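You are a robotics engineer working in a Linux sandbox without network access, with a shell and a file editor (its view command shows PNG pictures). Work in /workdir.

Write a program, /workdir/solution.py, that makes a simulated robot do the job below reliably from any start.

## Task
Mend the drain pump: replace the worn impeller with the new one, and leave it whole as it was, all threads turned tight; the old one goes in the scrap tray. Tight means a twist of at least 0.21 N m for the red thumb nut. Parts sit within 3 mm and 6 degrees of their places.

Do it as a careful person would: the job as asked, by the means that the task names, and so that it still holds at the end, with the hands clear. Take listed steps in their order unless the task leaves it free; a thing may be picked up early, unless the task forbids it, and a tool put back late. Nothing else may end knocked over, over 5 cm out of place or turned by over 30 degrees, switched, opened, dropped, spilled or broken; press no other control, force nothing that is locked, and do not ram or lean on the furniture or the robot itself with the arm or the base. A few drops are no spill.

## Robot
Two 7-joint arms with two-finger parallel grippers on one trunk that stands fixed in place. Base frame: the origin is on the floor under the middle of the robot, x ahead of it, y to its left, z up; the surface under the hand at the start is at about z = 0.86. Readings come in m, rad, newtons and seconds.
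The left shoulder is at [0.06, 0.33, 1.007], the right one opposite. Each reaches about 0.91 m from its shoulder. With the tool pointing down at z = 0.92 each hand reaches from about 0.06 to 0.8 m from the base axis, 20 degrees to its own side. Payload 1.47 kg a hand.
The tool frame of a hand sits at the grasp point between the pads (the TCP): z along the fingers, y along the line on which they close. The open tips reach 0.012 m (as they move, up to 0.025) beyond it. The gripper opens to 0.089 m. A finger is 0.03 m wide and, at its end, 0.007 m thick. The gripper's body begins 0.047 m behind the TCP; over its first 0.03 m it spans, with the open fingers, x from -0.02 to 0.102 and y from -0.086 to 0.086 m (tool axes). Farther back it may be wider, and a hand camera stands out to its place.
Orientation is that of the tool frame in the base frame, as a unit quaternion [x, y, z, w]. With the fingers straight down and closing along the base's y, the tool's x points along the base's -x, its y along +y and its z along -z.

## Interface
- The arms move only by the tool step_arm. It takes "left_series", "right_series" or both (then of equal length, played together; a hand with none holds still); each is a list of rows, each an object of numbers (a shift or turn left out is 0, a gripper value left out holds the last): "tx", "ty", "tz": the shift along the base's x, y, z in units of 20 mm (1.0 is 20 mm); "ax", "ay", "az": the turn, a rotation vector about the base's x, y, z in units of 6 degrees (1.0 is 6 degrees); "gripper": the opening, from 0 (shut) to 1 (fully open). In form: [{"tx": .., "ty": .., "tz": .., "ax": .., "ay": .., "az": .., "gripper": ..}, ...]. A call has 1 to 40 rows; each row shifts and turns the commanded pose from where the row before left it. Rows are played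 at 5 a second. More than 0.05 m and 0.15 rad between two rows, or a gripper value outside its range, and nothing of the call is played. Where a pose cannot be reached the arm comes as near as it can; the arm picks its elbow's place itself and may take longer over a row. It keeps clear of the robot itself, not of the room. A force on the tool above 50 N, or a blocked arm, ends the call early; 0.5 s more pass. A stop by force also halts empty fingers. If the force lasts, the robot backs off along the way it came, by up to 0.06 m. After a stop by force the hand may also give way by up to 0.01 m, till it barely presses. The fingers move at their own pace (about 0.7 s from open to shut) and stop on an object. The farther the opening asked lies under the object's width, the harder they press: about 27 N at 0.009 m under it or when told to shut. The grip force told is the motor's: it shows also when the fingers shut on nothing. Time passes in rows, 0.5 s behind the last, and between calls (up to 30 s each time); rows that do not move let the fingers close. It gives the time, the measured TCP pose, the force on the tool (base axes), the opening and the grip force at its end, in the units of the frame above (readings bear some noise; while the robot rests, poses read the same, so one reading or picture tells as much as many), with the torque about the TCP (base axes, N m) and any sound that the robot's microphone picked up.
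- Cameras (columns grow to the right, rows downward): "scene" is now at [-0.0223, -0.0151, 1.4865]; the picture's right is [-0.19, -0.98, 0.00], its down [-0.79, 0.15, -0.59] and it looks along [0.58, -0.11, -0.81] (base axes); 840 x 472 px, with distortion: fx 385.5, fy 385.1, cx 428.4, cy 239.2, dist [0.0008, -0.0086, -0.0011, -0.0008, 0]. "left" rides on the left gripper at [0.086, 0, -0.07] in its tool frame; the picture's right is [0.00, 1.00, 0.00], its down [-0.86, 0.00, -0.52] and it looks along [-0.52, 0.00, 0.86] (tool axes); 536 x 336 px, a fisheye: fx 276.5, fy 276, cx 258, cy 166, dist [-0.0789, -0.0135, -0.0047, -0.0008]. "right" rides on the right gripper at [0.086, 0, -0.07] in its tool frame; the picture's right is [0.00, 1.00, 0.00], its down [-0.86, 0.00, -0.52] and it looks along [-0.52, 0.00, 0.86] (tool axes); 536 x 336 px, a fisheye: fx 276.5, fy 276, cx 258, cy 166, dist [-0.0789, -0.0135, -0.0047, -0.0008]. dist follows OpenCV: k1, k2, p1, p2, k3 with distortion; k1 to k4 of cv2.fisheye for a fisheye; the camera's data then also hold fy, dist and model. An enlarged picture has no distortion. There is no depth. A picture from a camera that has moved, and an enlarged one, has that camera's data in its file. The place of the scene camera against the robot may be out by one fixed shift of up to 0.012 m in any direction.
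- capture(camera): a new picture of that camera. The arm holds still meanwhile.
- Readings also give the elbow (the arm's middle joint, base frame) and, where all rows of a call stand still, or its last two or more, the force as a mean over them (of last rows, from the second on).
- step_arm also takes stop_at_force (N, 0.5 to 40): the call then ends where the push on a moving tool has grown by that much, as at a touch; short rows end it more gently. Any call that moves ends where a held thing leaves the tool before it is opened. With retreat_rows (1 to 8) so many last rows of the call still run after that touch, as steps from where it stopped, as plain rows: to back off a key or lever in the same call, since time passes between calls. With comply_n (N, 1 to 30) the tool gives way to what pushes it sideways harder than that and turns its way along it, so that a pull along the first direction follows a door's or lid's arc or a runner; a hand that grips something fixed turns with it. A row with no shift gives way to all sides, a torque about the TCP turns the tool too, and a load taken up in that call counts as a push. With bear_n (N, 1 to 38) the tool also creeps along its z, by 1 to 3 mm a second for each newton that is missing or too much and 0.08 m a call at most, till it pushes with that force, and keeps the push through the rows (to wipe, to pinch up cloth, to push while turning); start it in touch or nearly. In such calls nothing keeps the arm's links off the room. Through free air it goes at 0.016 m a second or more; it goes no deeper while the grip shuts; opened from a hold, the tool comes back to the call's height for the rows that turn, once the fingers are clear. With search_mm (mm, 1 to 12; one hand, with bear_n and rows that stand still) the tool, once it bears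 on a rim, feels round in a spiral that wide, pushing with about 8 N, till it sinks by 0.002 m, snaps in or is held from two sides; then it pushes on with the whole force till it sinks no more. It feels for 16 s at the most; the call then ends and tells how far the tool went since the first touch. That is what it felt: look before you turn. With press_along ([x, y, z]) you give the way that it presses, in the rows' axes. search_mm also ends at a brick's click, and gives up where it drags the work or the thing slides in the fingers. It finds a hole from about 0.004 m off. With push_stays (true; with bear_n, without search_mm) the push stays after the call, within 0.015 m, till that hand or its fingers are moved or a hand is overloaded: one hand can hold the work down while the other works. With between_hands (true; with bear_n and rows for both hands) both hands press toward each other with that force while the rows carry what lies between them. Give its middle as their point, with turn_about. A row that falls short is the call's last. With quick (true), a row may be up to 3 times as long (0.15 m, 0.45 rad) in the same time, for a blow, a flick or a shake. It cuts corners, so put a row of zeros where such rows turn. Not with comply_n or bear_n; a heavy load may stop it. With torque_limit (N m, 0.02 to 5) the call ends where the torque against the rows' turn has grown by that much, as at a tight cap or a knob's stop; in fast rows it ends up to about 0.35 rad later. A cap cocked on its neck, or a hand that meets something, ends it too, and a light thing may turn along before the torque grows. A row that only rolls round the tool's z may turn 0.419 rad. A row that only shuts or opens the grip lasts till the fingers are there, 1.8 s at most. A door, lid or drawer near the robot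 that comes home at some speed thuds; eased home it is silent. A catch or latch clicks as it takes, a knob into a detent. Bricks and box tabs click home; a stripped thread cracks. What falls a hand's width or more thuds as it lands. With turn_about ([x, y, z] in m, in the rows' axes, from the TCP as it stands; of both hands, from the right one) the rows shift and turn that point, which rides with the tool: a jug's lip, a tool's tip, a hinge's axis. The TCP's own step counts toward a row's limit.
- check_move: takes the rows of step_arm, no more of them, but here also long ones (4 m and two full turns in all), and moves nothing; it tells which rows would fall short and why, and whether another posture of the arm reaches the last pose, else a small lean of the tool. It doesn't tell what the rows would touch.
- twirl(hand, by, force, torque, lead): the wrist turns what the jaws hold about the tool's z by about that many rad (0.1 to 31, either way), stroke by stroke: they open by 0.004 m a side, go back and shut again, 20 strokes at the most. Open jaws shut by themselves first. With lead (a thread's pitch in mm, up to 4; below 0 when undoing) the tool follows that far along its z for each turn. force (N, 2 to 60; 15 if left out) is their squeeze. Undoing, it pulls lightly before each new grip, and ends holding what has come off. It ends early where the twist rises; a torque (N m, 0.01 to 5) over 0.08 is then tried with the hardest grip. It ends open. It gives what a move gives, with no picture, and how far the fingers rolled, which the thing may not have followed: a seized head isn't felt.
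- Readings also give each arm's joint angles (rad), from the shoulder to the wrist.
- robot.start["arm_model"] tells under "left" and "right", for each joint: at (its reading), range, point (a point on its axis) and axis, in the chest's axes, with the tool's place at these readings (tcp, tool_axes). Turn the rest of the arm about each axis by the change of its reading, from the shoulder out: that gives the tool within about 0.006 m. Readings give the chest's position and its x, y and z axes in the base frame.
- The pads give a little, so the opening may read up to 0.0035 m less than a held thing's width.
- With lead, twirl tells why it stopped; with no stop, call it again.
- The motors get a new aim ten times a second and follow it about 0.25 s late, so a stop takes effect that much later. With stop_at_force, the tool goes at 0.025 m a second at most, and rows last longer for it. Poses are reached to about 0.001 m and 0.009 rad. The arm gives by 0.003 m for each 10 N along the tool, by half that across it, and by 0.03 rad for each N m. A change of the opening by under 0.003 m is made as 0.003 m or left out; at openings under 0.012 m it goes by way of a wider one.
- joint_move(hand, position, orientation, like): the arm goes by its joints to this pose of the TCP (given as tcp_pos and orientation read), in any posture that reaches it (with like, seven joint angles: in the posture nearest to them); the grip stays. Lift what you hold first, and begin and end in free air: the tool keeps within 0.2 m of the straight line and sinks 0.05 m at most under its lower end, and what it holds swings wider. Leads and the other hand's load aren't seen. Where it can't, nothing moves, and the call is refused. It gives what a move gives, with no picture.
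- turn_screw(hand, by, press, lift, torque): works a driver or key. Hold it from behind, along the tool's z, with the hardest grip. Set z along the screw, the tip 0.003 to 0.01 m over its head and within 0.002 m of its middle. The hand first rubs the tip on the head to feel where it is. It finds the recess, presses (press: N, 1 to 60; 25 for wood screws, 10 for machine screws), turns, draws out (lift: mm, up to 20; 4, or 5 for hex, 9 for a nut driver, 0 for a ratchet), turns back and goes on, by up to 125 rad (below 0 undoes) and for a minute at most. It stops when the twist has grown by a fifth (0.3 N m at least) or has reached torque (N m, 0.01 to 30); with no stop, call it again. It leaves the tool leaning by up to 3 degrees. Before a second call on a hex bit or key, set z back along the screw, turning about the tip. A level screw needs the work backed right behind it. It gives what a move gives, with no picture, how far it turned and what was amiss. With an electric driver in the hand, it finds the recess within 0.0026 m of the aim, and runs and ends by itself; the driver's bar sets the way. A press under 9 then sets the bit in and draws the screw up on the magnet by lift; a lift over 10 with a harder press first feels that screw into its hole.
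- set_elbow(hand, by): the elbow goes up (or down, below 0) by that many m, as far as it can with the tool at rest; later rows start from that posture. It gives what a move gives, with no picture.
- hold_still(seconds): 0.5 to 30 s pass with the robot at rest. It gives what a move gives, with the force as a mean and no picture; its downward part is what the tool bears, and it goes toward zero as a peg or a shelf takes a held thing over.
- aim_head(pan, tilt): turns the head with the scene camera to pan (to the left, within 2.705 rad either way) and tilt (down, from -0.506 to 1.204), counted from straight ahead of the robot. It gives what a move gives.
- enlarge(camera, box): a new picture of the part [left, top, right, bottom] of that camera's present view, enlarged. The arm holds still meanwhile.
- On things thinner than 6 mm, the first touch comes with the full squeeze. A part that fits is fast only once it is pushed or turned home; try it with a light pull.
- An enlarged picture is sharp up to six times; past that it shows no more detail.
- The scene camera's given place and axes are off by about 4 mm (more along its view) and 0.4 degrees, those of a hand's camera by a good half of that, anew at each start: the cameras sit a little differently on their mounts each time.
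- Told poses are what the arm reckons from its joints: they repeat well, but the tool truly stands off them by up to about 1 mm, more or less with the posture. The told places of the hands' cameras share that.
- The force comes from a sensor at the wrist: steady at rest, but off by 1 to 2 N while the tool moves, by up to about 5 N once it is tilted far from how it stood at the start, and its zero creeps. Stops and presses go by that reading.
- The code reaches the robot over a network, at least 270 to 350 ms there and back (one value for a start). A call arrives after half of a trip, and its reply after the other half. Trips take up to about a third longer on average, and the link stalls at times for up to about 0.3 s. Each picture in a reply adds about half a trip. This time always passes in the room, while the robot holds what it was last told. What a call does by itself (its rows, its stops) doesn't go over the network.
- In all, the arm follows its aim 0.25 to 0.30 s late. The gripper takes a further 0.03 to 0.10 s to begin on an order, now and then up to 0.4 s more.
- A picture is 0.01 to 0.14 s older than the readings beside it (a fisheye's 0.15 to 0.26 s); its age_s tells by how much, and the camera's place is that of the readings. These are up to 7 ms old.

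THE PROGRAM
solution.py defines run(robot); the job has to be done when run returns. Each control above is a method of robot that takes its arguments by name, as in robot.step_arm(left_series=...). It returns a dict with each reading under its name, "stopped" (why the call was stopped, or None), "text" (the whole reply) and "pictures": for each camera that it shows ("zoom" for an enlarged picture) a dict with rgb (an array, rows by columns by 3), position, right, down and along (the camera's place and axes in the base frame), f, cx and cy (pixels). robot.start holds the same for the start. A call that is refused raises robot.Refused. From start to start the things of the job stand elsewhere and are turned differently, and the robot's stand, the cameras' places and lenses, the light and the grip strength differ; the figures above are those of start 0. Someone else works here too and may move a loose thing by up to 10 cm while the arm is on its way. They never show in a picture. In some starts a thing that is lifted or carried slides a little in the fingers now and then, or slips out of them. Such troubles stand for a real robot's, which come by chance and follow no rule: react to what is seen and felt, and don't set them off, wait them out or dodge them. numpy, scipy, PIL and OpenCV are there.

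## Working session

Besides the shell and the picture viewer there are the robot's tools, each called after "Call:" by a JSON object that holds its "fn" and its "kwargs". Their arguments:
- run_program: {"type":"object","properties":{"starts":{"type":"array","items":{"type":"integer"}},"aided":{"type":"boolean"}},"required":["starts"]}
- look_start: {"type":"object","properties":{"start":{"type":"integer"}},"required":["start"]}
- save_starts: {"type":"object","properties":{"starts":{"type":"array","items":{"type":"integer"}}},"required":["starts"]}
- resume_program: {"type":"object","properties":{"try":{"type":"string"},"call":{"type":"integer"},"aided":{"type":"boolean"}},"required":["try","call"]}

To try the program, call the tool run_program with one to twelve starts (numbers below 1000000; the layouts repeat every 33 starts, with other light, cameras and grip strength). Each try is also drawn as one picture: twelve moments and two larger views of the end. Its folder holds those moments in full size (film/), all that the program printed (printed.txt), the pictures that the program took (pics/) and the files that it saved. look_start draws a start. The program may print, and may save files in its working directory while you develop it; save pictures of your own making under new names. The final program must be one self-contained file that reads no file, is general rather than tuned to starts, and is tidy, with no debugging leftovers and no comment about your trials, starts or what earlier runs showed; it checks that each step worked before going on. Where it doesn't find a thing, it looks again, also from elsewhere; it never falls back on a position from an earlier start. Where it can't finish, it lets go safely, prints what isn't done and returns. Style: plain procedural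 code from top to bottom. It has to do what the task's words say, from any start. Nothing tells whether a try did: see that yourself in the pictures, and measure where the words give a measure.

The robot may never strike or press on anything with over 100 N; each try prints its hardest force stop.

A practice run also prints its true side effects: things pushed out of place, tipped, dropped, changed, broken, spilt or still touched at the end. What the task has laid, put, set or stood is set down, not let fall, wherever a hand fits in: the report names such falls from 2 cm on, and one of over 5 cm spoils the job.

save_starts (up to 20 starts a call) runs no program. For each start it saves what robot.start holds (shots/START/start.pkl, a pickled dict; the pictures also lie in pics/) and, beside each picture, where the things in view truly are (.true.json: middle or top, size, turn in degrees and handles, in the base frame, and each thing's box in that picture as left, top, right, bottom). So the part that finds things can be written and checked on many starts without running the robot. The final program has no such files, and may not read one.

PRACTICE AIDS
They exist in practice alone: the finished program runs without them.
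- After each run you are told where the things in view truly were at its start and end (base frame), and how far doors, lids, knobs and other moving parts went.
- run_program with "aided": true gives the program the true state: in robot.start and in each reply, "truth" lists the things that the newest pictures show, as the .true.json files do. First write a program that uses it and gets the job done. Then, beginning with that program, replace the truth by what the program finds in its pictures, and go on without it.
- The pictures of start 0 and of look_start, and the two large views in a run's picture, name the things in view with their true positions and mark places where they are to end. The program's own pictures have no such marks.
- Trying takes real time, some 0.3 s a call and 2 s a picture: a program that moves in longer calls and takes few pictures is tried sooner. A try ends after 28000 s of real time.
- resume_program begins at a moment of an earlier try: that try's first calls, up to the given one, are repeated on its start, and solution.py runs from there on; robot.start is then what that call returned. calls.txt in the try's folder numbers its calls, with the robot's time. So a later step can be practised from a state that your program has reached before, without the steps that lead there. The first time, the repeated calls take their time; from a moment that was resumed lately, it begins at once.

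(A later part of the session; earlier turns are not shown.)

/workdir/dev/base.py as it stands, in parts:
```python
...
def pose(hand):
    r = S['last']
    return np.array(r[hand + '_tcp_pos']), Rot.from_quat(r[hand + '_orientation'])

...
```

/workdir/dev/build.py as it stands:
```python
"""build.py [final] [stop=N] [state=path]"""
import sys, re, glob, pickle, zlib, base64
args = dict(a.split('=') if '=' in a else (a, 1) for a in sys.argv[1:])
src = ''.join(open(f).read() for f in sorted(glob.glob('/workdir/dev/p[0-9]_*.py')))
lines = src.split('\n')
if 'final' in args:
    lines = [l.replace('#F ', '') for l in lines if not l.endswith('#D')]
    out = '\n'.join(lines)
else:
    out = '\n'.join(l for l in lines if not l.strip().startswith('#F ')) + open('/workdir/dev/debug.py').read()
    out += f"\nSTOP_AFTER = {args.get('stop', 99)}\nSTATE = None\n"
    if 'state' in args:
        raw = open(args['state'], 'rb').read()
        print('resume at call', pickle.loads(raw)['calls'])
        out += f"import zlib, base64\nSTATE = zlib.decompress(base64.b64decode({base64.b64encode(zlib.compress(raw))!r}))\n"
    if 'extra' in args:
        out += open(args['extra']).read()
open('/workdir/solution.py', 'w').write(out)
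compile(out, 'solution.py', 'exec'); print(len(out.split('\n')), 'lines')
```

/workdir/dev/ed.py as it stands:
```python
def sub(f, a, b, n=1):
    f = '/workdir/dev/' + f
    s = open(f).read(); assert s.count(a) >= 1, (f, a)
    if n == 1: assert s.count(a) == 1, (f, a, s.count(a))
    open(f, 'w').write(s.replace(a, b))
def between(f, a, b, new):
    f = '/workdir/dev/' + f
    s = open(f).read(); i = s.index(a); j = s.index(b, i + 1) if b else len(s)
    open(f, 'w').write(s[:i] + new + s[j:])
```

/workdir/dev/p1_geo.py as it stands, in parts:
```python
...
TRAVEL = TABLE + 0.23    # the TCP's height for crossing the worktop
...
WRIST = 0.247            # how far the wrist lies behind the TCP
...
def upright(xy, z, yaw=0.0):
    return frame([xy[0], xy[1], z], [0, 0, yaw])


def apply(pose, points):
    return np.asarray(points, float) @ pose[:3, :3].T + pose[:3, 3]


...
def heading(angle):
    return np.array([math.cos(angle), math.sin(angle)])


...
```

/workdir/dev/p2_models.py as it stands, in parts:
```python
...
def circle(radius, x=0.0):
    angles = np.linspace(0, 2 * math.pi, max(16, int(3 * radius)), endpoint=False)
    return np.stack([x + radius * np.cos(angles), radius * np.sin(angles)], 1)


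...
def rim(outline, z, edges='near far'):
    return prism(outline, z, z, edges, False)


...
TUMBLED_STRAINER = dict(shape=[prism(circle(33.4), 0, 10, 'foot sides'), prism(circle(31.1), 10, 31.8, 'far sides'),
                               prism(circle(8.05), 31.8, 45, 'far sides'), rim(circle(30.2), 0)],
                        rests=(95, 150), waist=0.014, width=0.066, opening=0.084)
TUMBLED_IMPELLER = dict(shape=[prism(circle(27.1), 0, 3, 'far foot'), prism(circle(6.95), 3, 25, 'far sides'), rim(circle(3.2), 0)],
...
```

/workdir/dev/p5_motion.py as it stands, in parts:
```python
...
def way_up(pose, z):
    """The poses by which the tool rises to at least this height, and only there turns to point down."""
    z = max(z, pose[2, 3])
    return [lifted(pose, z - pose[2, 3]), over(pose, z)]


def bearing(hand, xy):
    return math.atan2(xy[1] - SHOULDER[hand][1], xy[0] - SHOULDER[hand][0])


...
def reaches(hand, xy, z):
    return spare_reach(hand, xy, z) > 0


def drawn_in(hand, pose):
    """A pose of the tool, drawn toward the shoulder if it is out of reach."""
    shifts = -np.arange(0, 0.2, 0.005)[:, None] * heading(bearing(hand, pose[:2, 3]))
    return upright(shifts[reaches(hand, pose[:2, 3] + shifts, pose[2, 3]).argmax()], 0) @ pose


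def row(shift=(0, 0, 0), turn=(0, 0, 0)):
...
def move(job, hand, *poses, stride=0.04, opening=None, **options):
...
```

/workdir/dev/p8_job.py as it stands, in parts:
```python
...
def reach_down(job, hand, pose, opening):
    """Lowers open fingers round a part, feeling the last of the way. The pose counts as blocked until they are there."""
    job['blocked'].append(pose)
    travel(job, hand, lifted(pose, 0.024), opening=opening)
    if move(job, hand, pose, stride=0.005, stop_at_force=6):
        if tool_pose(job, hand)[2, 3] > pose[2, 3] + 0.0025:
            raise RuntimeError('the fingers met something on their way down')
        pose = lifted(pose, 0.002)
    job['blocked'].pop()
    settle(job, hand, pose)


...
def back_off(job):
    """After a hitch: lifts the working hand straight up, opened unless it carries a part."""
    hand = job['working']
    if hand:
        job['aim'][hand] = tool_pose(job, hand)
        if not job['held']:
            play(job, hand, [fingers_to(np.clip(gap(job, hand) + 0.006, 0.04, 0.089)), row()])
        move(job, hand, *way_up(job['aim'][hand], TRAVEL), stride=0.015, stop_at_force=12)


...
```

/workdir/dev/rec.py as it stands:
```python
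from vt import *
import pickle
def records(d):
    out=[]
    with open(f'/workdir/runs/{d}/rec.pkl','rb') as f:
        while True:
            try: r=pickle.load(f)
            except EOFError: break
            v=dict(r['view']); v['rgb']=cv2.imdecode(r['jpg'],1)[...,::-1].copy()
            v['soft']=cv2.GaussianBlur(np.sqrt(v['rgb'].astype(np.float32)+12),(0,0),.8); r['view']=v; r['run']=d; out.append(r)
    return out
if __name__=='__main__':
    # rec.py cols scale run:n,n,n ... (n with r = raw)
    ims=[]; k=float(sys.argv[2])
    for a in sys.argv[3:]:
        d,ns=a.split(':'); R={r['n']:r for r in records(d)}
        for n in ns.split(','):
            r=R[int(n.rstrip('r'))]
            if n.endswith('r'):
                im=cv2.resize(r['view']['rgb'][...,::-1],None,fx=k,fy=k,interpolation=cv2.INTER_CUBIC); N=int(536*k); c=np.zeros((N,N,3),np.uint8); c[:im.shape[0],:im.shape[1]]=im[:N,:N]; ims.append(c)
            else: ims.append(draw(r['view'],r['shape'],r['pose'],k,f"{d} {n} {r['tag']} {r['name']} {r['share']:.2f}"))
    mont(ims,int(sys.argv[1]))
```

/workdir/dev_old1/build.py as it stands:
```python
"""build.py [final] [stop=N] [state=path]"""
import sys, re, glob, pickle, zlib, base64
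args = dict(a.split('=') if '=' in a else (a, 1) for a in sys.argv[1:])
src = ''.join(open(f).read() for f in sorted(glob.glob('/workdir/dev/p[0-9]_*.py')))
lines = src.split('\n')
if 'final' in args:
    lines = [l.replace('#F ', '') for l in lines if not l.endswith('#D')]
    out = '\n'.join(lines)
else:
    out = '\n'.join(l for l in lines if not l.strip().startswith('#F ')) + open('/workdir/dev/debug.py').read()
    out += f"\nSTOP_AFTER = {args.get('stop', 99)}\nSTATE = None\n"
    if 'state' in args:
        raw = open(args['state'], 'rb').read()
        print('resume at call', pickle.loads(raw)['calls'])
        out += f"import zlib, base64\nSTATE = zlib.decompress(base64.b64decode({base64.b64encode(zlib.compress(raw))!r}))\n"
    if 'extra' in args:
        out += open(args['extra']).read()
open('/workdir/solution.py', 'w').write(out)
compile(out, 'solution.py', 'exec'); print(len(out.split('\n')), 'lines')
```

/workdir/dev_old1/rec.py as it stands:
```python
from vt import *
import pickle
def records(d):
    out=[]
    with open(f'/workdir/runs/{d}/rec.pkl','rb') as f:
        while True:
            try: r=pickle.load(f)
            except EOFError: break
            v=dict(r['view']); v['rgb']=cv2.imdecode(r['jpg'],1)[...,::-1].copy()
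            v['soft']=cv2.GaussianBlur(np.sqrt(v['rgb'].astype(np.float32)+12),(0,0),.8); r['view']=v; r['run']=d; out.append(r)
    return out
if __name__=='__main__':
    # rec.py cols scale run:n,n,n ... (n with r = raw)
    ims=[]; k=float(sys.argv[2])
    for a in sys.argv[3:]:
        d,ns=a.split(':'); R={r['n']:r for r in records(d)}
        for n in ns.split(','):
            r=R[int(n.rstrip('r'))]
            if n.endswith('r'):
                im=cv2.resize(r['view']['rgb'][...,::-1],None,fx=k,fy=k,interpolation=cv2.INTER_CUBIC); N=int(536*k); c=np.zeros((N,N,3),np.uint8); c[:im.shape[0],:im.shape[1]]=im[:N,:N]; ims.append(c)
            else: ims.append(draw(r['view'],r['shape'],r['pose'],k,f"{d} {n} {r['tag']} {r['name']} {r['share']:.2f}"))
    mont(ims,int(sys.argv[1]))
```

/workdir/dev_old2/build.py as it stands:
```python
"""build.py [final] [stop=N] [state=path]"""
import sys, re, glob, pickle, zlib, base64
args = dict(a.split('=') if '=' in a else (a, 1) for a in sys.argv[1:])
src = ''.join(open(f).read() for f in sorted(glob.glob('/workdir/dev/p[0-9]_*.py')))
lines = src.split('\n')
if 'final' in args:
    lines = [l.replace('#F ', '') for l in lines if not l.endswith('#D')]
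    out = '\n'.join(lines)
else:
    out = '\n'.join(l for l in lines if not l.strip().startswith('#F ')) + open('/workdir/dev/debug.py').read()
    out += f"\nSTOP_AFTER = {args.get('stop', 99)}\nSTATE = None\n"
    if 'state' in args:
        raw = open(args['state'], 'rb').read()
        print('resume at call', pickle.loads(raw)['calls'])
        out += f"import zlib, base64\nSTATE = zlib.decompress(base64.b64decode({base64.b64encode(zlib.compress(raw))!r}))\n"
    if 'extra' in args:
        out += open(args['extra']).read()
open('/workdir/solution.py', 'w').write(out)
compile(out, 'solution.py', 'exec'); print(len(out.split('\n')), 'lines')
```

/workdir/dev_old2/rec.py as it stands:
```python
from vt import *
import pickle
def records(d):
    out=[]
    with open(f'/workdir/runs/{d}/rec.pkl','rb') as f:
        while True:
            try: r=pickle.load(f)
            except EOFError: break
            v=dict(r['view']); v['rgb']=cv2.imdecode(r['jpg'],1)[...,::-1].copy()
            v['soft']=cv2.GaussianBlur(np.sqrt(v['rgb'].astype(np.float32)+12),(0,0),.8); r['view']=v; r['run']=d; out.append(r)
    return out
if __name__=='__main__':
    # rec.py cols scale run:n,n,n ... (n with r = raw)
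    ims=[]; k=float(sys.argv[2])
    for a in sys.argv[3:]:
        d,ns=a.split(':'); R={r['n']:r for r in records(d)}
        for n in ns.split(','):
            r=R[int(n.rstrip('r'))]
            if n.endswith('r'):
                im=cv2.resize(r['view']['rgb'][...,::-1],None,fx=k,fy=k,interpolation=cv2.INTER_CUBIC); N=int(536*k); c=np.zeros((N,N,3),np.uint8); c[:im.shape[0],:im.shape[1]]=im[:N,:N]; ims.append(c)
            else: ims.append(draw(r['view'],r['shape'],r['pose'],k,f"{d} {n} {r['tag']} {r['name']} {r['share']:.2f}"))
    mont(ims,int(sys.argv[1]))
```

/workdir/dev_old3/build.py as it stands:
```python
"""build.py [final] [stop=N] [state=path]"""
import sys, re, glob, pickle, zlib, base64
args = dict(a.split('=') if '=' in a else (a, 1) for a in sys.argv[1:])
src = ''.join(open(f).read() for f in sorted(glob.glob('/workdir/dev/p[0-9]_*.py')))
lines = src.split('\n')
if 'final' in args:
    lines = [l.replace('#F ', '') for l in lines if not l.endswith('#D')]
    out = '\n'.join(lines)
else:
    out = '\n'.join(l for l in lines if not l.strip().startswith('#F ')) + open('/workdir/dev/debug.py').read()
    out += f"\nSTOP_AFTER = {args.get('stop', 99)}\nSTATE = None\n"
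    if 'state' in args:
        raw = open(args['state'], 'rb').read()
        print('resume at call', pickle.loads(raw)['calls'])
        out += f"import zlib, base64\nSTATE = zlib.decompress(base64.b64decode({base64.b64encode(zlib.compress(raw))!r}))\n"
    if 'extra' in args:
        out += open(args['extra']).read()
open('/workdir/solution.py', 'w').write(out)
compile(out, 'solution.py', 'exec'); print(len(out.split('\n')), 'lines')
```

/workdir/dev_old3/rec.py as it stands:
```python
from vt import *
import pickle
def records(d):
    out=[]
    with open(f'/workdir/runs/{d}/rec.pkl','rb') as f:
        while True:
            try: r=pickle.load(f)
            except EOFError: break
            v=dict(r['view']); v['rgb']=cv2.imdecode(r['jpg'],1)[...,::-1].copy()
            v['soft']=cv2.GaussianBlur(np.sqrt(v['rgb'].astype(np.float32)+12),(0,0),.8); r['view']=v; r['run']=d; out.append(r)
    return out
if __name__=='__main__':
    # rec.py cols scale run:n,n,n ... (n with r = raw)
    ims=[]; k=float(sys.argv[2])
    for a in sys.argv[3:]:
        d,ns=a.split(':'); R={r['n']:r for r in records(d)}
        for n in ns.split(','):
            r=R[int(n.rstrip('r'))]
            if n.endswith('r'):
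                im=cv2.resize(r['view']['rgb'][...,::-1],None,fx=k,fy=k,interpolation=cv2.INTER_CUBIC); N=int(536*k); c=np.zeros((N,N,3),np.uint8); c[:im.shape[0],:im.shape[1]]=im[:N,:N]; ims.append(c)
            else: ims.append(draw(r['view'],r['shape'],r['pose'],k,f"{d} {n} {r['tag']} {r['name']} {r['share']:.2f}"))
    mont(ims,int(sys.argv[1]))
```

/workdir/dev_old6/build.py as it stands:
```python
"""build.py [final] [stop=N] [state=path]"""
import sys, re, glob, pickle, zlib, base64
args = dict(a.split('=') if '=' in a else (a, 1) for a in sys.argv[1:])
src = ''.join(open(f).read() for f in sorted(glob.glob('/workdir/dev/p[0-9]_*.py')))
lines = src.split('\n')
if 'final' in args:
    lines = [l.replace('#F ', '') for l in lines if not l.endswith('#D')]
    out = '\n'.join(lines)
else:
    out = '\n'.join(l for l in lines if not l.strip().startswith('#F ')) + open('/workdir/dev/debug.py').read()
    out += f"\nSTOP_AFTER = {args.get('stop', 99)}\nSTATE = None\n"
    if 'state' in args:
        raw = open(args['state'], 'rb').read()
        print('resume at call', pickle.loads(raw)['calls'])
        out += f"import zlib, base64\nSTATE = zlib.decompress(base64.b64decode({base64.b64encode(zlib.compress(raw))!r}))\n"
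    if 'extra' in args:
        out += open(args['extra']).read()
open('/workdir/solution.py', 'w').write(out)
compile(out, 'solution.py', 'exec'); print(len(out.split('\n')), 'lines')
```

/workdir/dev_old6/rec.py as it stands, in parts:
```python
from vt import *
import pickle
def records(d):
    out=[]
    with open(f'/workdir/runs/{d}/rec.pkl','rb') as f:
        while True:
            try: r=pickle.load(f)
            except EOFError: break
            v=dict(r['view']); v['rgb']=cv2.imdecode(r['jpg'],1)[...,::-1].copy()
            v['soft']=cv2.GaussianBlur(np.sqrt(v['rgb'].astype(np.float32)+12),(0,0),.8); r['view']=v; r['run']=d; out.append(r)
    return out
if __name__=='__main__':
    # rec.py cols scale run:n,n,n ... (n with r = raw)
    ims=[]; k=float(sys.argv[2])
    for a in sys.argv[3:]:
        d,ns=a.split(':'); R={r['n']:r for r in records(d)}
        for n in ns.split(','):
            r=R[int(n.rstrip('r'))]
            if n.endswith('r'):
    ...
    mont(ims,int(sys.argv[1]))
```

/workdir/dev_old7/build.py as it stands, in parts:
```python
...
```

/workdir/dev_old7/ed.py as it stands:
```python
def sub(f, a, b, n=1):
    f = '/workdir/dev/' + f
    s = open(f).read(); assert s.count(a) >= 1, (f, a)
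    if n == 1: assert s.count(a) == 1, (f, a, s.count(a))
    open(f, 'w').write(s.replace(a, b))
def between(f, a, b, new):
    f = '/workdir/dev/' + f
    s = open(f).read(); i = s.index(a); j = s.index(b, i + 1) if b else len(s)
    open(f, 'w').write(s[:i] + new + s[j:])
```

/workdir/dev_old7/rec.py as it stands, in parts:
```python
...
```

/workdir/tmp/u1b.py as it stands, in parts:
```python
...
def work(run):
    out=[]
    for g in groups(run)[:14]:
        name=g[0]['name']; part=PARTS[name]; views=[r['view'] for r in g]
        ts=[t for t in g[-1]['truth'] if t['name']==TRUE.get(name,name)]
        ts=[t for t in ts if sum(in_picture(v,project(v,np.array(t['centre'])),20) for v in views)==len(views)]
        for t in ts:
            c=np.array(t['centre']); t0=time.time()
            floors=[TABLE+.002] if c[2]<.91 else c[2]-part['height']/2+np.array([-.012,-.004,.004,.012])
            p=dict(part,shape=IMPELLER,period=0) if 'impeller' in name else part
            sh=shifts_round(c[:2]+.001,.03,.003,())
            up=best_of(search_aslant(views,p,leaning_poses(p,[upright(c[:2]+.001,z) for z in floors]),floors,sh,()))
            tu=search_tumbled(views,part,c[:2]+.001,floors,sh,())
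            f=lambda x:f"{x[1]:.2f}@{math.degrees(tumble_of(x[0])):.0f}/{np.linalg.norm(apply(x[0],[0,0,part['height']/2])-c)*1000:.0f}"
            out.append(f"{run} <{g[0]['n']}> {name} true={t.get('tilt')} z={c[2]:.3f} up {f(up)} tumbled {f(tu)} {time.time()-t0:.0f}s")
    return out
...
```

```bash
cd /workdir; awk '/DROP\[second nut/{f=1} f' runs/043_start295/log.txt | grep -v "fallen" | sed -n 18,62p | cut -c1-200; echo ...; tail -32 runs/043_start295/log.txt | cut -c1-200
```

```text
  [389] t=892 r n=2 p=[609.0, -59.4, 886.6] yaw=59.8 e=[-0.1, 0.3, -0.1] F=[0.0, 0.2, 1.0] T=[-0.04, 0.01, 0.0] g=27.5  
  [390] t=894 r n=9 p=[609.5, -60.0, 912.8] yaw=59.8 e=[0.4, -0.3, 0.1] F=[0.3, 0.0, 0.2] T=[0.0, 0.05, -0.01] g=27.5 {'stop_at_force': 7} 
  [391] t=898 r n=13 p=[604.4, -62.1, 1090.4] yaw=59.8 e=[-0.5, -0.0, 0.4] F=[0.1, -0.1, 0.5] T=[0.01, 0.02, 0.0] g=27.5  
spots 0.003 0 {'second nut': [0.34, 0.044]}
  [392] t=901 r n=10 p=[339.9, 43.4, 1090.3] yaw=113.1 e=[-0.1, -0.6, 0.3] F=[0.1, -0.2, 0.7] T=[0.03, 0.03, 0.0] g=27.5  
bare 0.032 0.032 0.028
  [394] t=903 r n=2 p=[340.4, 43.7, 1050.2] yaw=113.0 e=[0.4, -0.3, 0.2] F=[0.7, -0.5, 0.1] T=[0.05, 0.08, -0.01] g=27.5  
  [395] t=909 r n=25 p=[339.4, 44.2, 927.4] yaw=113.1 e=[-0.6, 0.2, 0.4] F=[0.2, -0.1, 0.2] T=[0.01, 0.03, -0.01] g=27.5 {'stop_at_force': 8} 
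  <63> hold second nut share=1.00 at=[339.7, 43.2, 901.2] yaw=-32.2 tilt=0.6 err=[-1.2, 0.2, 0.2] dyaw=-30.2 truetilt=0
  [397] t=912 r n=8 p=[339.9, 44.6, 892.5] yaw=113.1 e=[0.6, -0.3, 0.4] F=[0.3, 0.1, 0.6] T=[-0.01, 0.04, 0.0] g=27.5 {'stop_at_force': 4} 
  [398] t=915 r n=15 p=[340.1, 44.9, 886.4] yaw=113.1 e=[0.0, 0.0, 0.0] F=[0.2, -0.1, 1.0] T=[-0.01, 0.05, 0.0] g=27.5 {'stop_at_force': 3} stopped in row 10 (right hand): the force on the tool change
set down second nut [0.3408 0.0438 0.8603]
  [399] t=916 r n=2 p=[340.1, 44.9, 886.4] yaw=113.1 e=[0.0, 0.0, 0.0] F=[0.0, 0.1, 0.5] T=[-0.03, 0.01, 0.0] g=37.6  
  [400] t=918 r n=3 p=[339.2, 45.0, 916.5] yaw=113.1 e=[-0.9, 0.1, 0.1] F=[0.2, -0.1, 0.5] T=[0.0, 0.04, -0.01] g=37.6  
  [401] t=921 r n=10 p=[500.0, 51.9, 1089.8] yaw=91.5 e=[0.1, 0.3, -0.2] F=[-0.1, 0.5, 0.7] T=[-0.04, 0.0, -0.01] g=37.6  
  <64> glance first nut share=1.00 at=[514.6, 45.9, 859.7] yaw=-113.0 tilt=0.0 err=[-1.4, 0.9, -0.3] dyaw=40.0 truetilt=0
arm room first nut 0.067
  [403] t=923 r n=2 p=[514.6, 45.5, 1050.4] yaw=91.0 e=[-0.0, -0.4, 0.4] F=[0.3, -0.3, 0.6] T=[0.05, 0.04, -0.02] g=37.6  
  [404] t=929 r n=24 p=[514.5, 45.7, 932.9] yaw=91.0 e=[-0.1, -0.2, 0.9] F=[0.3, 0.1, 0.8] T=[-0.01, 0.04, 0.0] g=37.6 {'stop_at_force': 8} 
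  <65> glance first nut share=0.97 at=[515.1, 45.3, 860.4] yaw=-113.0 tilt=0.0 err=[-0.9, 0.3, 0.4] dyaw=40.0 truetilt=0
  [406] t=930 r n=1 p=[516.9, 45.3, 915.3] yaw=90.9 e=[1.8, 0.0, 4.3] F=[0.9, -0.5, 6.6] T=[-0.12, -0.1, -0.01] g=38.0  
  [407] t=932 r n=1 p=[517.2, 45.3, 914.9] yaw=90.9 e=[2.1, 0.0, 3.9] F=[1.9, -1.1, 9.0] T=[-0.16, -0.18, -0.01] g=38.3  
  [408] t=933 r n=1 p=[517.1, 45.3, 914.8] yaw=91.3 e=[2.0, 0.0, 3.8] F=[2.8, -0.4, 11.5] T=[-0.13, -0.25, -0.01] g=38.9  
  [409] t=934 r n=6 p=[515.1, 46.8, 901.8] yaw=91.5 e=[0.0, 0.0, 0.0] F=[-0.7, -0.6, 3.6] T=[-0.04, 0.0, -0.01] g=39.6 {'stop_at_force': 6} stopped in row 5 (right hand): the force on the tool changed
!!!!! TROUBLE tumble the fingers met something on their way down ['tumble:1921', 'fetch:1388', 'pick_up:1329', 'reach_down:1286']
  [410] t=936 r n=2 p=[515.7, 47.1, 902.6] yaw=91.5 e=[0.6, 0.3, 0.8] F=[0.1, -0.1, 3.8] T=[-0.06, -0.02, -0.01] g=48.1  
  [411] t=945 r n=14 p=[515.2, 46.3, 1089.1] yaw=91.5 e=[0.1, -0.5, -0.9] F=[0.4, 0.0, 0.4] T=[0.0, 0.08, 0.0] g=45.5 {'stop_at_force': 12} 
  [412] t=946 r n=1 p=[515.3, 45.2, 1089.0] yaw=91.0 e=[0.2, -0.1, -1.0] F=[0.2, 0.1, 0.6] T=[-0.02, 0.04, 0.0] g=37.6  
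  <66> glance first nut share=1.00 at=[505.3, 52.2, 860.4] yaw=-113.0 tilt=0.0 err=[-0.7, 0.2, 0.4] dyaw=64.0 truetilt=0
arm room first nut 0.067
  [414] t=948 r n=2 p=[504.7, 52.7, 1050.5] yaw=91.0 e=[-0.6, 0.5, 0.5] F=[0.0, -0.3, 0.8] T=[0.03, 0.01, 0.0] g=37.6  
  [415] t=953 r n=24 p=[505.3, 52.2, 932.7] yaw=91.0 e=[0.0, -0.0, 0.7] F=[0.2, 0.2, 1.0] T=[-0.03, 0.03, 0.01] g=37.6 {'stop_at_force': 8} 
  <67> glance first nut share=0.95 at=[505.2, 52.0, 860.5] yaw=-113.0 tilt=0.0 err=[-0.8, 0.0, 0.5] dyaw=64.0 truetilt=0
  [417] t=955 r n=1 p=[506.5, 52.3, 915.5] yaw=90.9 e=[1.3, 0.3, 4.5] F=[0.6, -0.8, 6.2] T=[-0.08, -0.09, -0.01] g=38.0  
  [418] t=956 r n=1 p=[506.5, 52.2, 915.3] yaw=90.9 e=[1.3, 0.2, 4.3] F=[1.8, -0.2, 10.0] T=[-0.19, -0.2, 0.01] g=38.3  
  [419] t=957 r n=1 p=[507.3, 52.5, 914.7] yaw=91.0 e=[2.1, 0.5, 3.7] F=[2.7, -0.3, 11.8] T=[-0.19, -0.27, 0.02] g=38.9  
  [420] t=959 r n=6 p=[503.6, 53.2, 900.6] yaw=91.5 e=[0.0, 0.0, 0.0] F=[-0.2, 0.5, 3.7] T=[-0.08, 0.05, -0.01] g=40.3 {'stop_at_force': 6} stopped in row 6 (right hand): the force on the tool changed
!!!!! TROUBLE tumble the fingers met something on their way down ['tumble:1921', 'fetch:1388', 'pick_up:1329', 'reach_down:1286']
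  [421] t=960 r n=2 p=[503.9, 51.8, 900.6] yaw=91.0 e=[0.3, -1.4, 0.0] F=[0.3, -0.3, 4.2] T=[-0.05, 0.02, 0.0] g=48.4  
  [422] t=969 r n=14 p=[503.1, 51.5, 1089.4] yaw=91.0 e=[-0.5, -1.7, -0.6] F=[0.3, -0.2, 0.5] T=[0.01, 0.05, 0.0] g=46.4 {'stop_at_force': 12} 
  [423] t=970 r n=1 p=[504.9, 51.4, 1089.2] yaw=91.0 e=[-0.3, -0.6, -0.8] F=[0.1, 0.0, 0.4] T=[-0.01, 0.03, 0.0] g=38.3  
  <68> glance first nut share=0.97 at=[502.2, 56.2, 859.8] yaw=-113.0 tilt=0.0 err=[-0.8, 0.2, -0.2] dyaw=74.0 truetilt=0
arm room first nut 0.067
  [425] t=976 r n=18 p=[425.6, -24.1, 1105.1] yaw=-54.1 e=[0.7, -0.0, 0.1] F=[0.1, 0.0, 0.5] T=[-0.01, 0.02, 0.01] g=70.4  
  [427] t=979 r n=12 p=[421.2, -52.9, 1105.5] yaw=37.7 e=[0.4, -0.4, 0.5] F=[0.4, -0.1, 0.5] T=[0.0, 0.07, 0.0] g=70.4  
...
  [800] t=1969 r n=5 p=[505.7, 62.1, 1064.2] yaw=-90.0 S=18 e=[-1.5, -1.0, -25.8] F=[0.7, 0.3, 0.2] T=[-0.06, 0.12, -0.05] g=27.5 {'stop_at_force': 12} 
spots 0.003 0 {'first nut': [0.484, 0.06]}
  [801] t=1971 r n=23 p=[505.8, 61.3, 1064.7] yaw=-90.0 S=18 e=[21.8, 1.3, -25.3] F=[0.9, 0.2, 0.1] T=[-0.05, 0.15, -0.05] g=27.5  
!!!!! TROUBLE clear the hands the right hand did not get where it should ['withdraw:1818', 'put_aside:1379', 'travel:688', 'go:673']
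  [802] t=1972 r n=5 p=[504.7, 61.2, 1067.3] yaw=-90.0 S=18 e=[-1.1, -0.1, -22.7] F=[0.9, -0.1, 0.1] T=[-0.01, 0.14, -0.06] g=27.5 {'stop_at_force': 12} 
spots 0.003 0 {'first nut': [0.484, 0.06]}
  [803] t=1973 r n=23 p=[504.4, 60.0, 1070.4] yaw=-90.0 S=18 e=[20.4, -0.0, -19.6] F=[0.9, 0.2, 0.2] T=[-0.04, 0.15, -0.05] g=27.5  
!!!!! TROUBLE clear the hands the right hand did not get where it should ['withdraw:1818', 'put_aside:1379', 'travel:688', 'go:673']
  [804] t=1974 r n=5 p=[503.9, 59.3, 1072.4] yaw=-90.0 S=18 e=[-0.5, -0.7, -17.6] F=[1.0, 0.1, -0.1] T=[-0.05, 0.16, -0.06] g=27.5 {'stop_at_force': 12} 
spots 0.003 0 {'first nut': [0.484, 0.06]}
  [805] t=1976 r n=23 p=[502.9, 58.7, 1074.6] yaw=-89.5 S=18 e=[18.9, -1.3, -15.4] F=[0.8, -0.2, 0.1] T=[0.0, 0.13, -0.06] g=27.5  
!!!!! TROUBLE clear the hands the right hand did not get where it should ['withdraw:1818', 'put_aside:1379', 'travel:688', 'go:673']
  [806] t=1977 r n=5 p=[503.0, 58.3, 1076.0] yaw=-89.5 S=18 e=[0.1, -0.4, -14.0] F=[1.0, 0.2, -0.2] T=[-0.06, 0.15, -0.06] g=27.5 {'stop_at_force': 12} 
spots 0.003 0 {'first nut': [0.484, 0.06]}
  [807] t=1979 r n=23 p=[501.8, 57.6, 1078.1] yaw=-89.5 S=18 e=[17.8, -2.4, -11.9] F=[0.8, 0.1, -0.1] T=[-0.04, 0.13, -0.05] g=27.5  
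!!!!! TROUBLE clear the hands the right hand did not get where it should ['withdraw:1818', 'put_aside:1379', 'travel:688', 'go:673']
  [808] t=1980 r n=4 p=[500.8, 56.5, 1081.4] yaw=-89.5 S=18 e=[-1.0, -1.1, -8.6] F=[1.1, 0.2, 0.1] T=[-0.05, 0.17, -0.07] g=27.5 {'stop_at_force': 12} 
spots 0.003 0 {'first nut': [0.484, 0.06]}
  [809] t=1987 r n=23 p=[483.6, 59.2, 1087.0] yaw=82.6 S=9 e=[-0.4, -0.8, -3.0] F=[1.2, 0.2, 0.1] T=[-0.05, 0.18, 0.02] g=27.5  
  [810] t=1988 r n=1 p=[484.2, 59.4, 1087.6] yaw=82.5 e=[0.2, -0.6, -2.4] F=[0.8, -0.2, -0.1] T=[0.02, 0.14, 0.01] g=27.5  
bare 0.041 0.042 0.028
  [812] t=1990 r n=2 p=[483.3, 59.6, 1049.0] yaw=82.5 e=[-0.7, -0.4, -1.0] F=[0.8, 0.1, 0.5] T=[-0.03, 0.14, -0.01] g=27.5  
  [813] t=1995 r n=25 p=[483.4, 60.0, 926.3] yaw=82.5 e=[-0.6, -0.0, -0.7] F=[0.8, -0.2, 0.1] T=[0.0, 0.14, 0.01] g=27.5 {'stop_at_force': 8} 
  <168> hold first nut share=1.00 at=[482.4, 50.9, 898.8] yaw=153.4 tilt=16.6 err=[-0.4, 0.2, -0.6] dyaw=81.4 truetilt=17
  [815] t=1998 r n=7 p=[484.2, 62.9, 896.0] yaw=83.3 S=13 e=[-0.0, -0.9, 1.1] F=[0.8, -0.2, 0.2] T=[-0.03, 0.12, 0.01] g=27.5 {'stop_at_force': 4} 
  [816] t=2001 r n=15 p=[483.9, 63.5, 889.5] yaw=83.5 S=13 e=[0.0, 0.0, 0.0] F=[0.7, 0.1, 0.5] T=[-0.04, 0.11, 0.01] g=27.5 {'stop_at_force': 3} stopped in row 9 (right hand): the force on the tool ch
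set down first nut [0.4837 0.06   0.8606]
  [817] t=2002 r n=2 p=[483.9, 63.5, 889.5] yaw=83.5 S=13 e=[0.0, 0.0, 0.0] F=[0.8, 0.0, 0.3] T=[-0.03, 0.12, 0.02] g=37.6  
  [818] t=2004 r n=3 p=[484.1, 63.0, 918.9] yaw=83.5 S=13 e=[0.2, -0.5, -0.6] F=[0.8, -0.1, 0.0] T=[-0.01, 0.13, 0.01] g=37.6  
  [819] t=2007 r n=12 p=[270.5, 63.1, 1199.3] yaw=61.6 e=[0.5, -0.1, -0.7] F=[1.0, -0.1, -0.2] T=[-0.02, 0.17, -0.02] g=37.6  
  [820] t=2011 r n=15 p=[278.7, -520.2, 1251.4] yaw=-40.7 e=[-1.3, -0.2, 1.4] F=[0.9, 0.0, -0.2] T=[-0.02, 0.15, 0.0] g=37.6  
===== end calls=820 t=2011.2 wall=2930
```

```bash
cd /workdir; awk '/DROP\[strainer/{f++} f>1' runs/043_start252/log.txt | grep "<" | sed -n 1,16p | cut -c1-170
```

```text
  <33> fallen strainer share=0.30 at=[474.4, -126.9, 984.6] yaw=-134.9 tilt=93.7 err=[-28.8, -23.3, 100.1] dyaw=42.1 truetilt=180
  <34> fallen strainer share=0.30 at=[474.4, -126.9, 984.6] yaw=-134.9 tilt=93.7 err=[-28.8, -23.3, 100.1] dyaw=42.1 truetilt=180
  <35> fallen strainer share=0.30 at=[474.4, -126.9, 984.6] yaw=-134.9 tilt=93.7 err=[-28.8, -23.3, 100.1] dyaw=42.1 truetilt=180
  <36> fallen strainer share=0.58 at=[514.4, -88.0, 868.5] yaw=62.6 tilt=12.4 err=[-0.7, -0.3, 8.0] dyaw=-120.4 truetilt=180
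  <37> fallen strainer share=0.58 at=[514.4, -88.0, 868.5] yaw=62.6 tilt=12.4 err=[-0.7, -0.3, 8.0] dyaw=-120.4 truetilt=180
  <38> fallen strainer share=0.58 at=[514.4, -88.0, 868.5] yaw=62.6 tilt=12.4 err=[-0.7, -0.3, 8.0] dyaw=-120.4 truetilt=180
  <39> fallen strainer share=0.43 at=[516.9, -83.7, 871.6] yaw=62.6 tilt=7.0 err=[-1.2, 2.3, 11.4] dyaw=-120.4 truetilt=180
  <40> fallen strainer share=0.43 at=[516.9, -83.7, 871.6] yaw=62.6 tilt=7.0 err=[-1.2, 2.3, 11.4] dyaw=-120.4 truetilt=180
  <41> fallen strainer share=0.43 at=[516.9, -83.7, 871.6] yaw=62.6 tilt=7.0 err=[-1.2, 2.3, 11.4] dyaw=-120.4 truetilt=180
  <42> scan strainer share=0.66 at=[521.9, -89.6, 903.3] yaw=-45.4 tilt=143.8 err=[-9.3, 6.1, 1.7] dyaw=131.6 truetilt=180
  <43> scan strainer share=0.80 at=[517.4, -86.6, 861.2] yaw=62.2 tilt=0.1 err=[-2.6, 1.4, 1.2] dyaw=-120.7 truetilt=180
  <44> fallen strainer share=0.43 at=[510.2, -95.3, 867.4] yaw=64.1 tilt=21.4 err=[-2.6, -3.1, 5.8] dyaw=-118.8 truetilt=180
  <45> fallen strainer share=0.43 at=[510.2, -95.3, 867.4] yaw=64.1 tilt=21.4 err=[-2.6, -3.1, 5.8] dyaw=-118.8 truetilt=180
  <46> fallen strainer share=0.43 at=[510.2, -95.3, 867.4] yaw=64.1 tilt=21.4 err=[-2.6, -3.1, 5.8] dyaw=-118.8 truetilt=180
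  <47> fallen strainer share=0.32 at=[474.7, -126.9, 985.6] yaw=-133.8 tilt=92.5 err=[-28.4, -23.3, 101.6] dyaw=43.2 truetilt=180
  <48> fallen strainer share=0.32 at=[474.7, -126.9, 985.6] yaw=-133.8 tilt=92.5 err=[-28.4, -23.3, 101.6] dyaw=43.2 truetilt=180
```

```bash
cd /workdir/dev; python rec.py 3 0.8 043_start252:36r,37r,38r,39r,40r,41r
```

```text
(no output)
```

View /workdir/tmp/a.png

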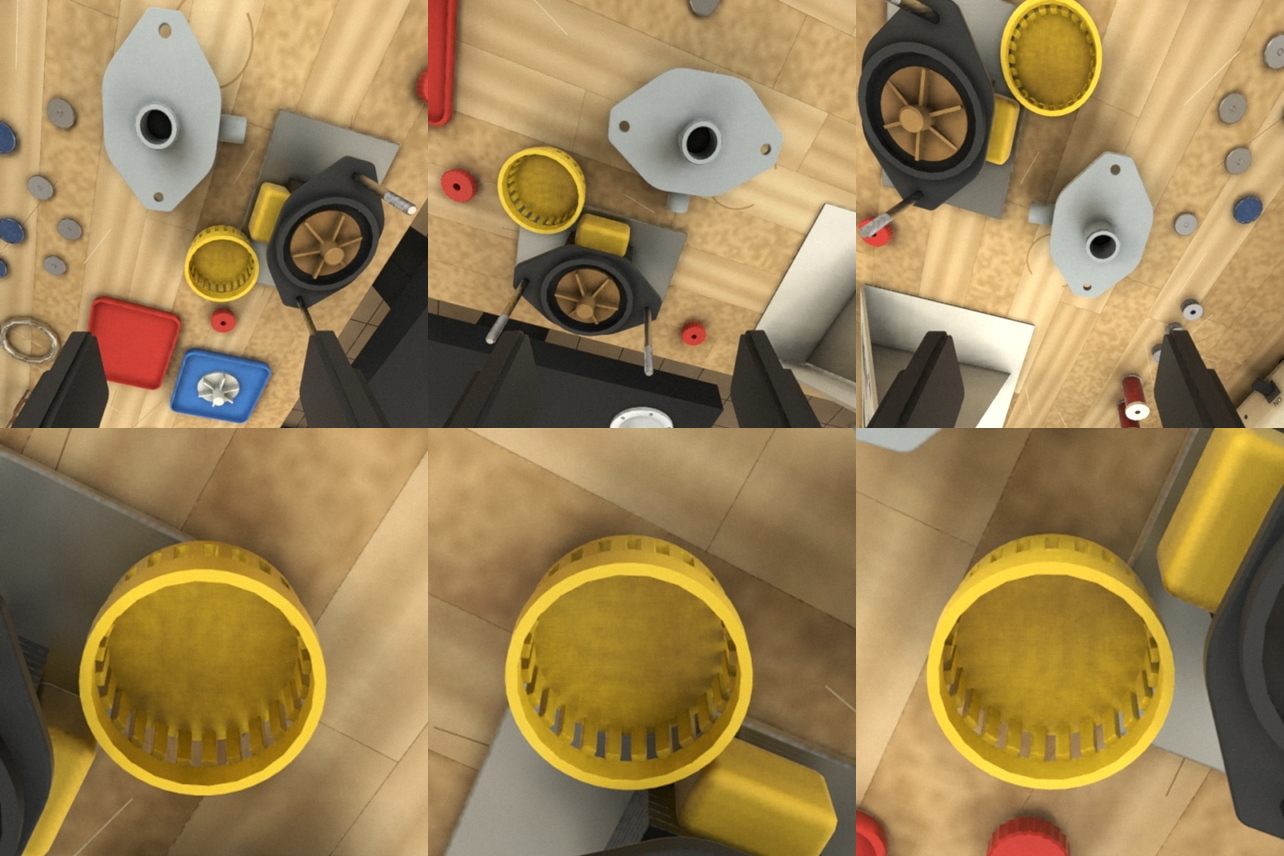

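```bash
cd /workdir/dev; cat > ../tmp/e.py <<'EOF'
from ed import *
sub('p2_models.py', "rim(circle(30.2), 0)],\n                        rests=(95, 150),", "rim(circle(29.7), 0)],\n                        rests=(95, 150, 180),")
sub('p5_motion.py', '''    shifts = -np.arange(0, 0.2, 0.005)[:, None] * heading(bearing(hand, pose[:2, 3]))
    return upright(shifts[reaches(hand, pose[:2, 3] + shifts, pose[2, 3]).argmax()], 0) @ pose
''', '''    shifts = -np.arange(0, 0.2, 0.005)[:, None] * heading(bearing(hand, pose[:2, 3]))
    wrist = apply(pose, [0, 0, -WRIST])
    return upright(shifts[reaches(hand, wrist[:2] + shifts, wrist[2] - WRIST).argmax()], 0) @ pose
''')
sub('p8_job.py', "    job['blocked'].pop()\n", "    job['blocked'].clear()\n")
sub('p8_job.py', "        move(job, hand, *way_up(job['aim'][hand], TRAVEL), stride=0.015, stop_at_force=12)", "        move(job, hand, *[drawn_in(hand, pose) for pose in way_up(job['aim'][hand], TRAVEL)], stride=0.015, stop_at_force=12)")
EOF
PYTHONPATH=. python ../tmp/e.py; cd ..; sed -i 's/groups(run)\[:14\]/groups(run)[:10]/' tmp/u1b.py; timeout 560 python tmp/u1b.py 043_start252 030_start157 043_start201 | grep strainer; grep -h "arm room" runs/043*/log.txt | awk '{print $NF}' | sort -n | head -5
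```

```text
043_start252 <24> strainer true=0 z=0.883 up 0.84@1/1 tumbled 0.38@97/4 7s
043_start252 <27> strainer true=0 z=0.883 up 0.84@0/1 tumbled 0.31@179/7 7s
043_start252 <36> strainer true=180 z=0.883 up 0.60@13/8 tumbled 0.76@177/2 7s
043_start252 <39> strainer true=180 z=0.883 up 0.44@2/9 tumbled 0.82@179/2 7s
043_start252 <44> strainer true=180 z=0.883 up 0.44@21/7 tumbled 0.87@177/1 7s
043_start252 <50> strainer true=180 z=0.883 up 0.53@1/5 tumbled 0.89@179/2 7s
043_start252 <65> strainer true=180 z=0.883 up 0.39@7/8 tumbled 0.76@179/2 6s
043_start201 <25> strainer true=5 z=0.886 up 0.87@6/0 tumbled 0.44@137/8 7s
043_start201 <28> strainer true=5 z=0.886 up 0.96@6/1 tumbled 0.28@90/7 7s
043_start201 <34> strainer true=5 z=0.886 up 0.86@6/2 tumbled 0.44@176/11 7s
043_start201 <37> strainer true=5 z=0.886 up 0.97@6/2 tumbled 0.40@164/8 7s
0.001
0.012
0.017
0.02
0.02
```

```bash
cd /workdir; python dev/build.py stop=10 state=runs/038_start252/state10.pkl
```

```text
resume at call 418
1921 lines
```

Call:
{"fn": "resume_program", "kwargs": {"try": "038_start252", "call": 418, "aided": true}}

```text
start 252: the program ran to its end; ended at 1310 s after 144 calls; force stops 0; side effects: none; picture: runs/044_start252/film.png
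truly, at the start (base frame, m): drain pump motor middle [0.455, -0.147, 0.934], turned -87.0 degrees; new impeller middle [0.463, 0.096, 0.877], turned 92.0 degrees; pump cover middle [0.444, -0.148, 0.976], turned -87.0 degrees; red thumb nut middle [0.452, -0.094, 0.995], turned -87.0 degrees; red thumb nut middle [0.458, -0.2, 0.995], turned -87.0 degrees; drain scrap top [0.585, 0.06, 0.864], turned 90.0 degrees; spares dish middle [0.463, 0.096, 0.866], turned 92.0 degrees; scrap tray middle [0.585, 0.06, 0.866], turned 90.0 degrees; silver bangle middle [0.7, 0.09, 0.864], turned 90.0 degrees; button back middle [0.679, -0.021, 0.862], turned 90.0 degrees; folded glasses middle [0.7, 0.23, 0.881], turned -100.0 degrees; button back middle [0.668, -0.066, 0.862], turned 90.0 degrees
truly, at the end (base frame, m): drain pump motor middle [0.456, -0.15, 0.934], turned -90.0 degrees; new impeller middle [0.456, -0.15, 0.943], turned 91.0 degrees; pump cover middle [0.444, -0.15, 0.976], turned -90.0 degrees; red thumb nut middle [0.456, -0.097, 0.995], turned -52.0 degrees; red thumb nut middle [0.456, -0.203, 0.995], turned -3.0 degrees; worn impeller middle [0.586, 0.059, 0.877], turned 178.0 degrees; drain scrap top [0.585, 0.06, 0.864], turned 90.0 degrees; pump leaflet middle [0.506, -0.551, 0.993], turned -87.0 degrees
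truly, parts that move: button press ram slides from 0 (shut) to 92 (open) mm: -0 at the start, -0 to -0 on the way, -0 at the end
screw on the second nut: the right hand did not get where it should
```

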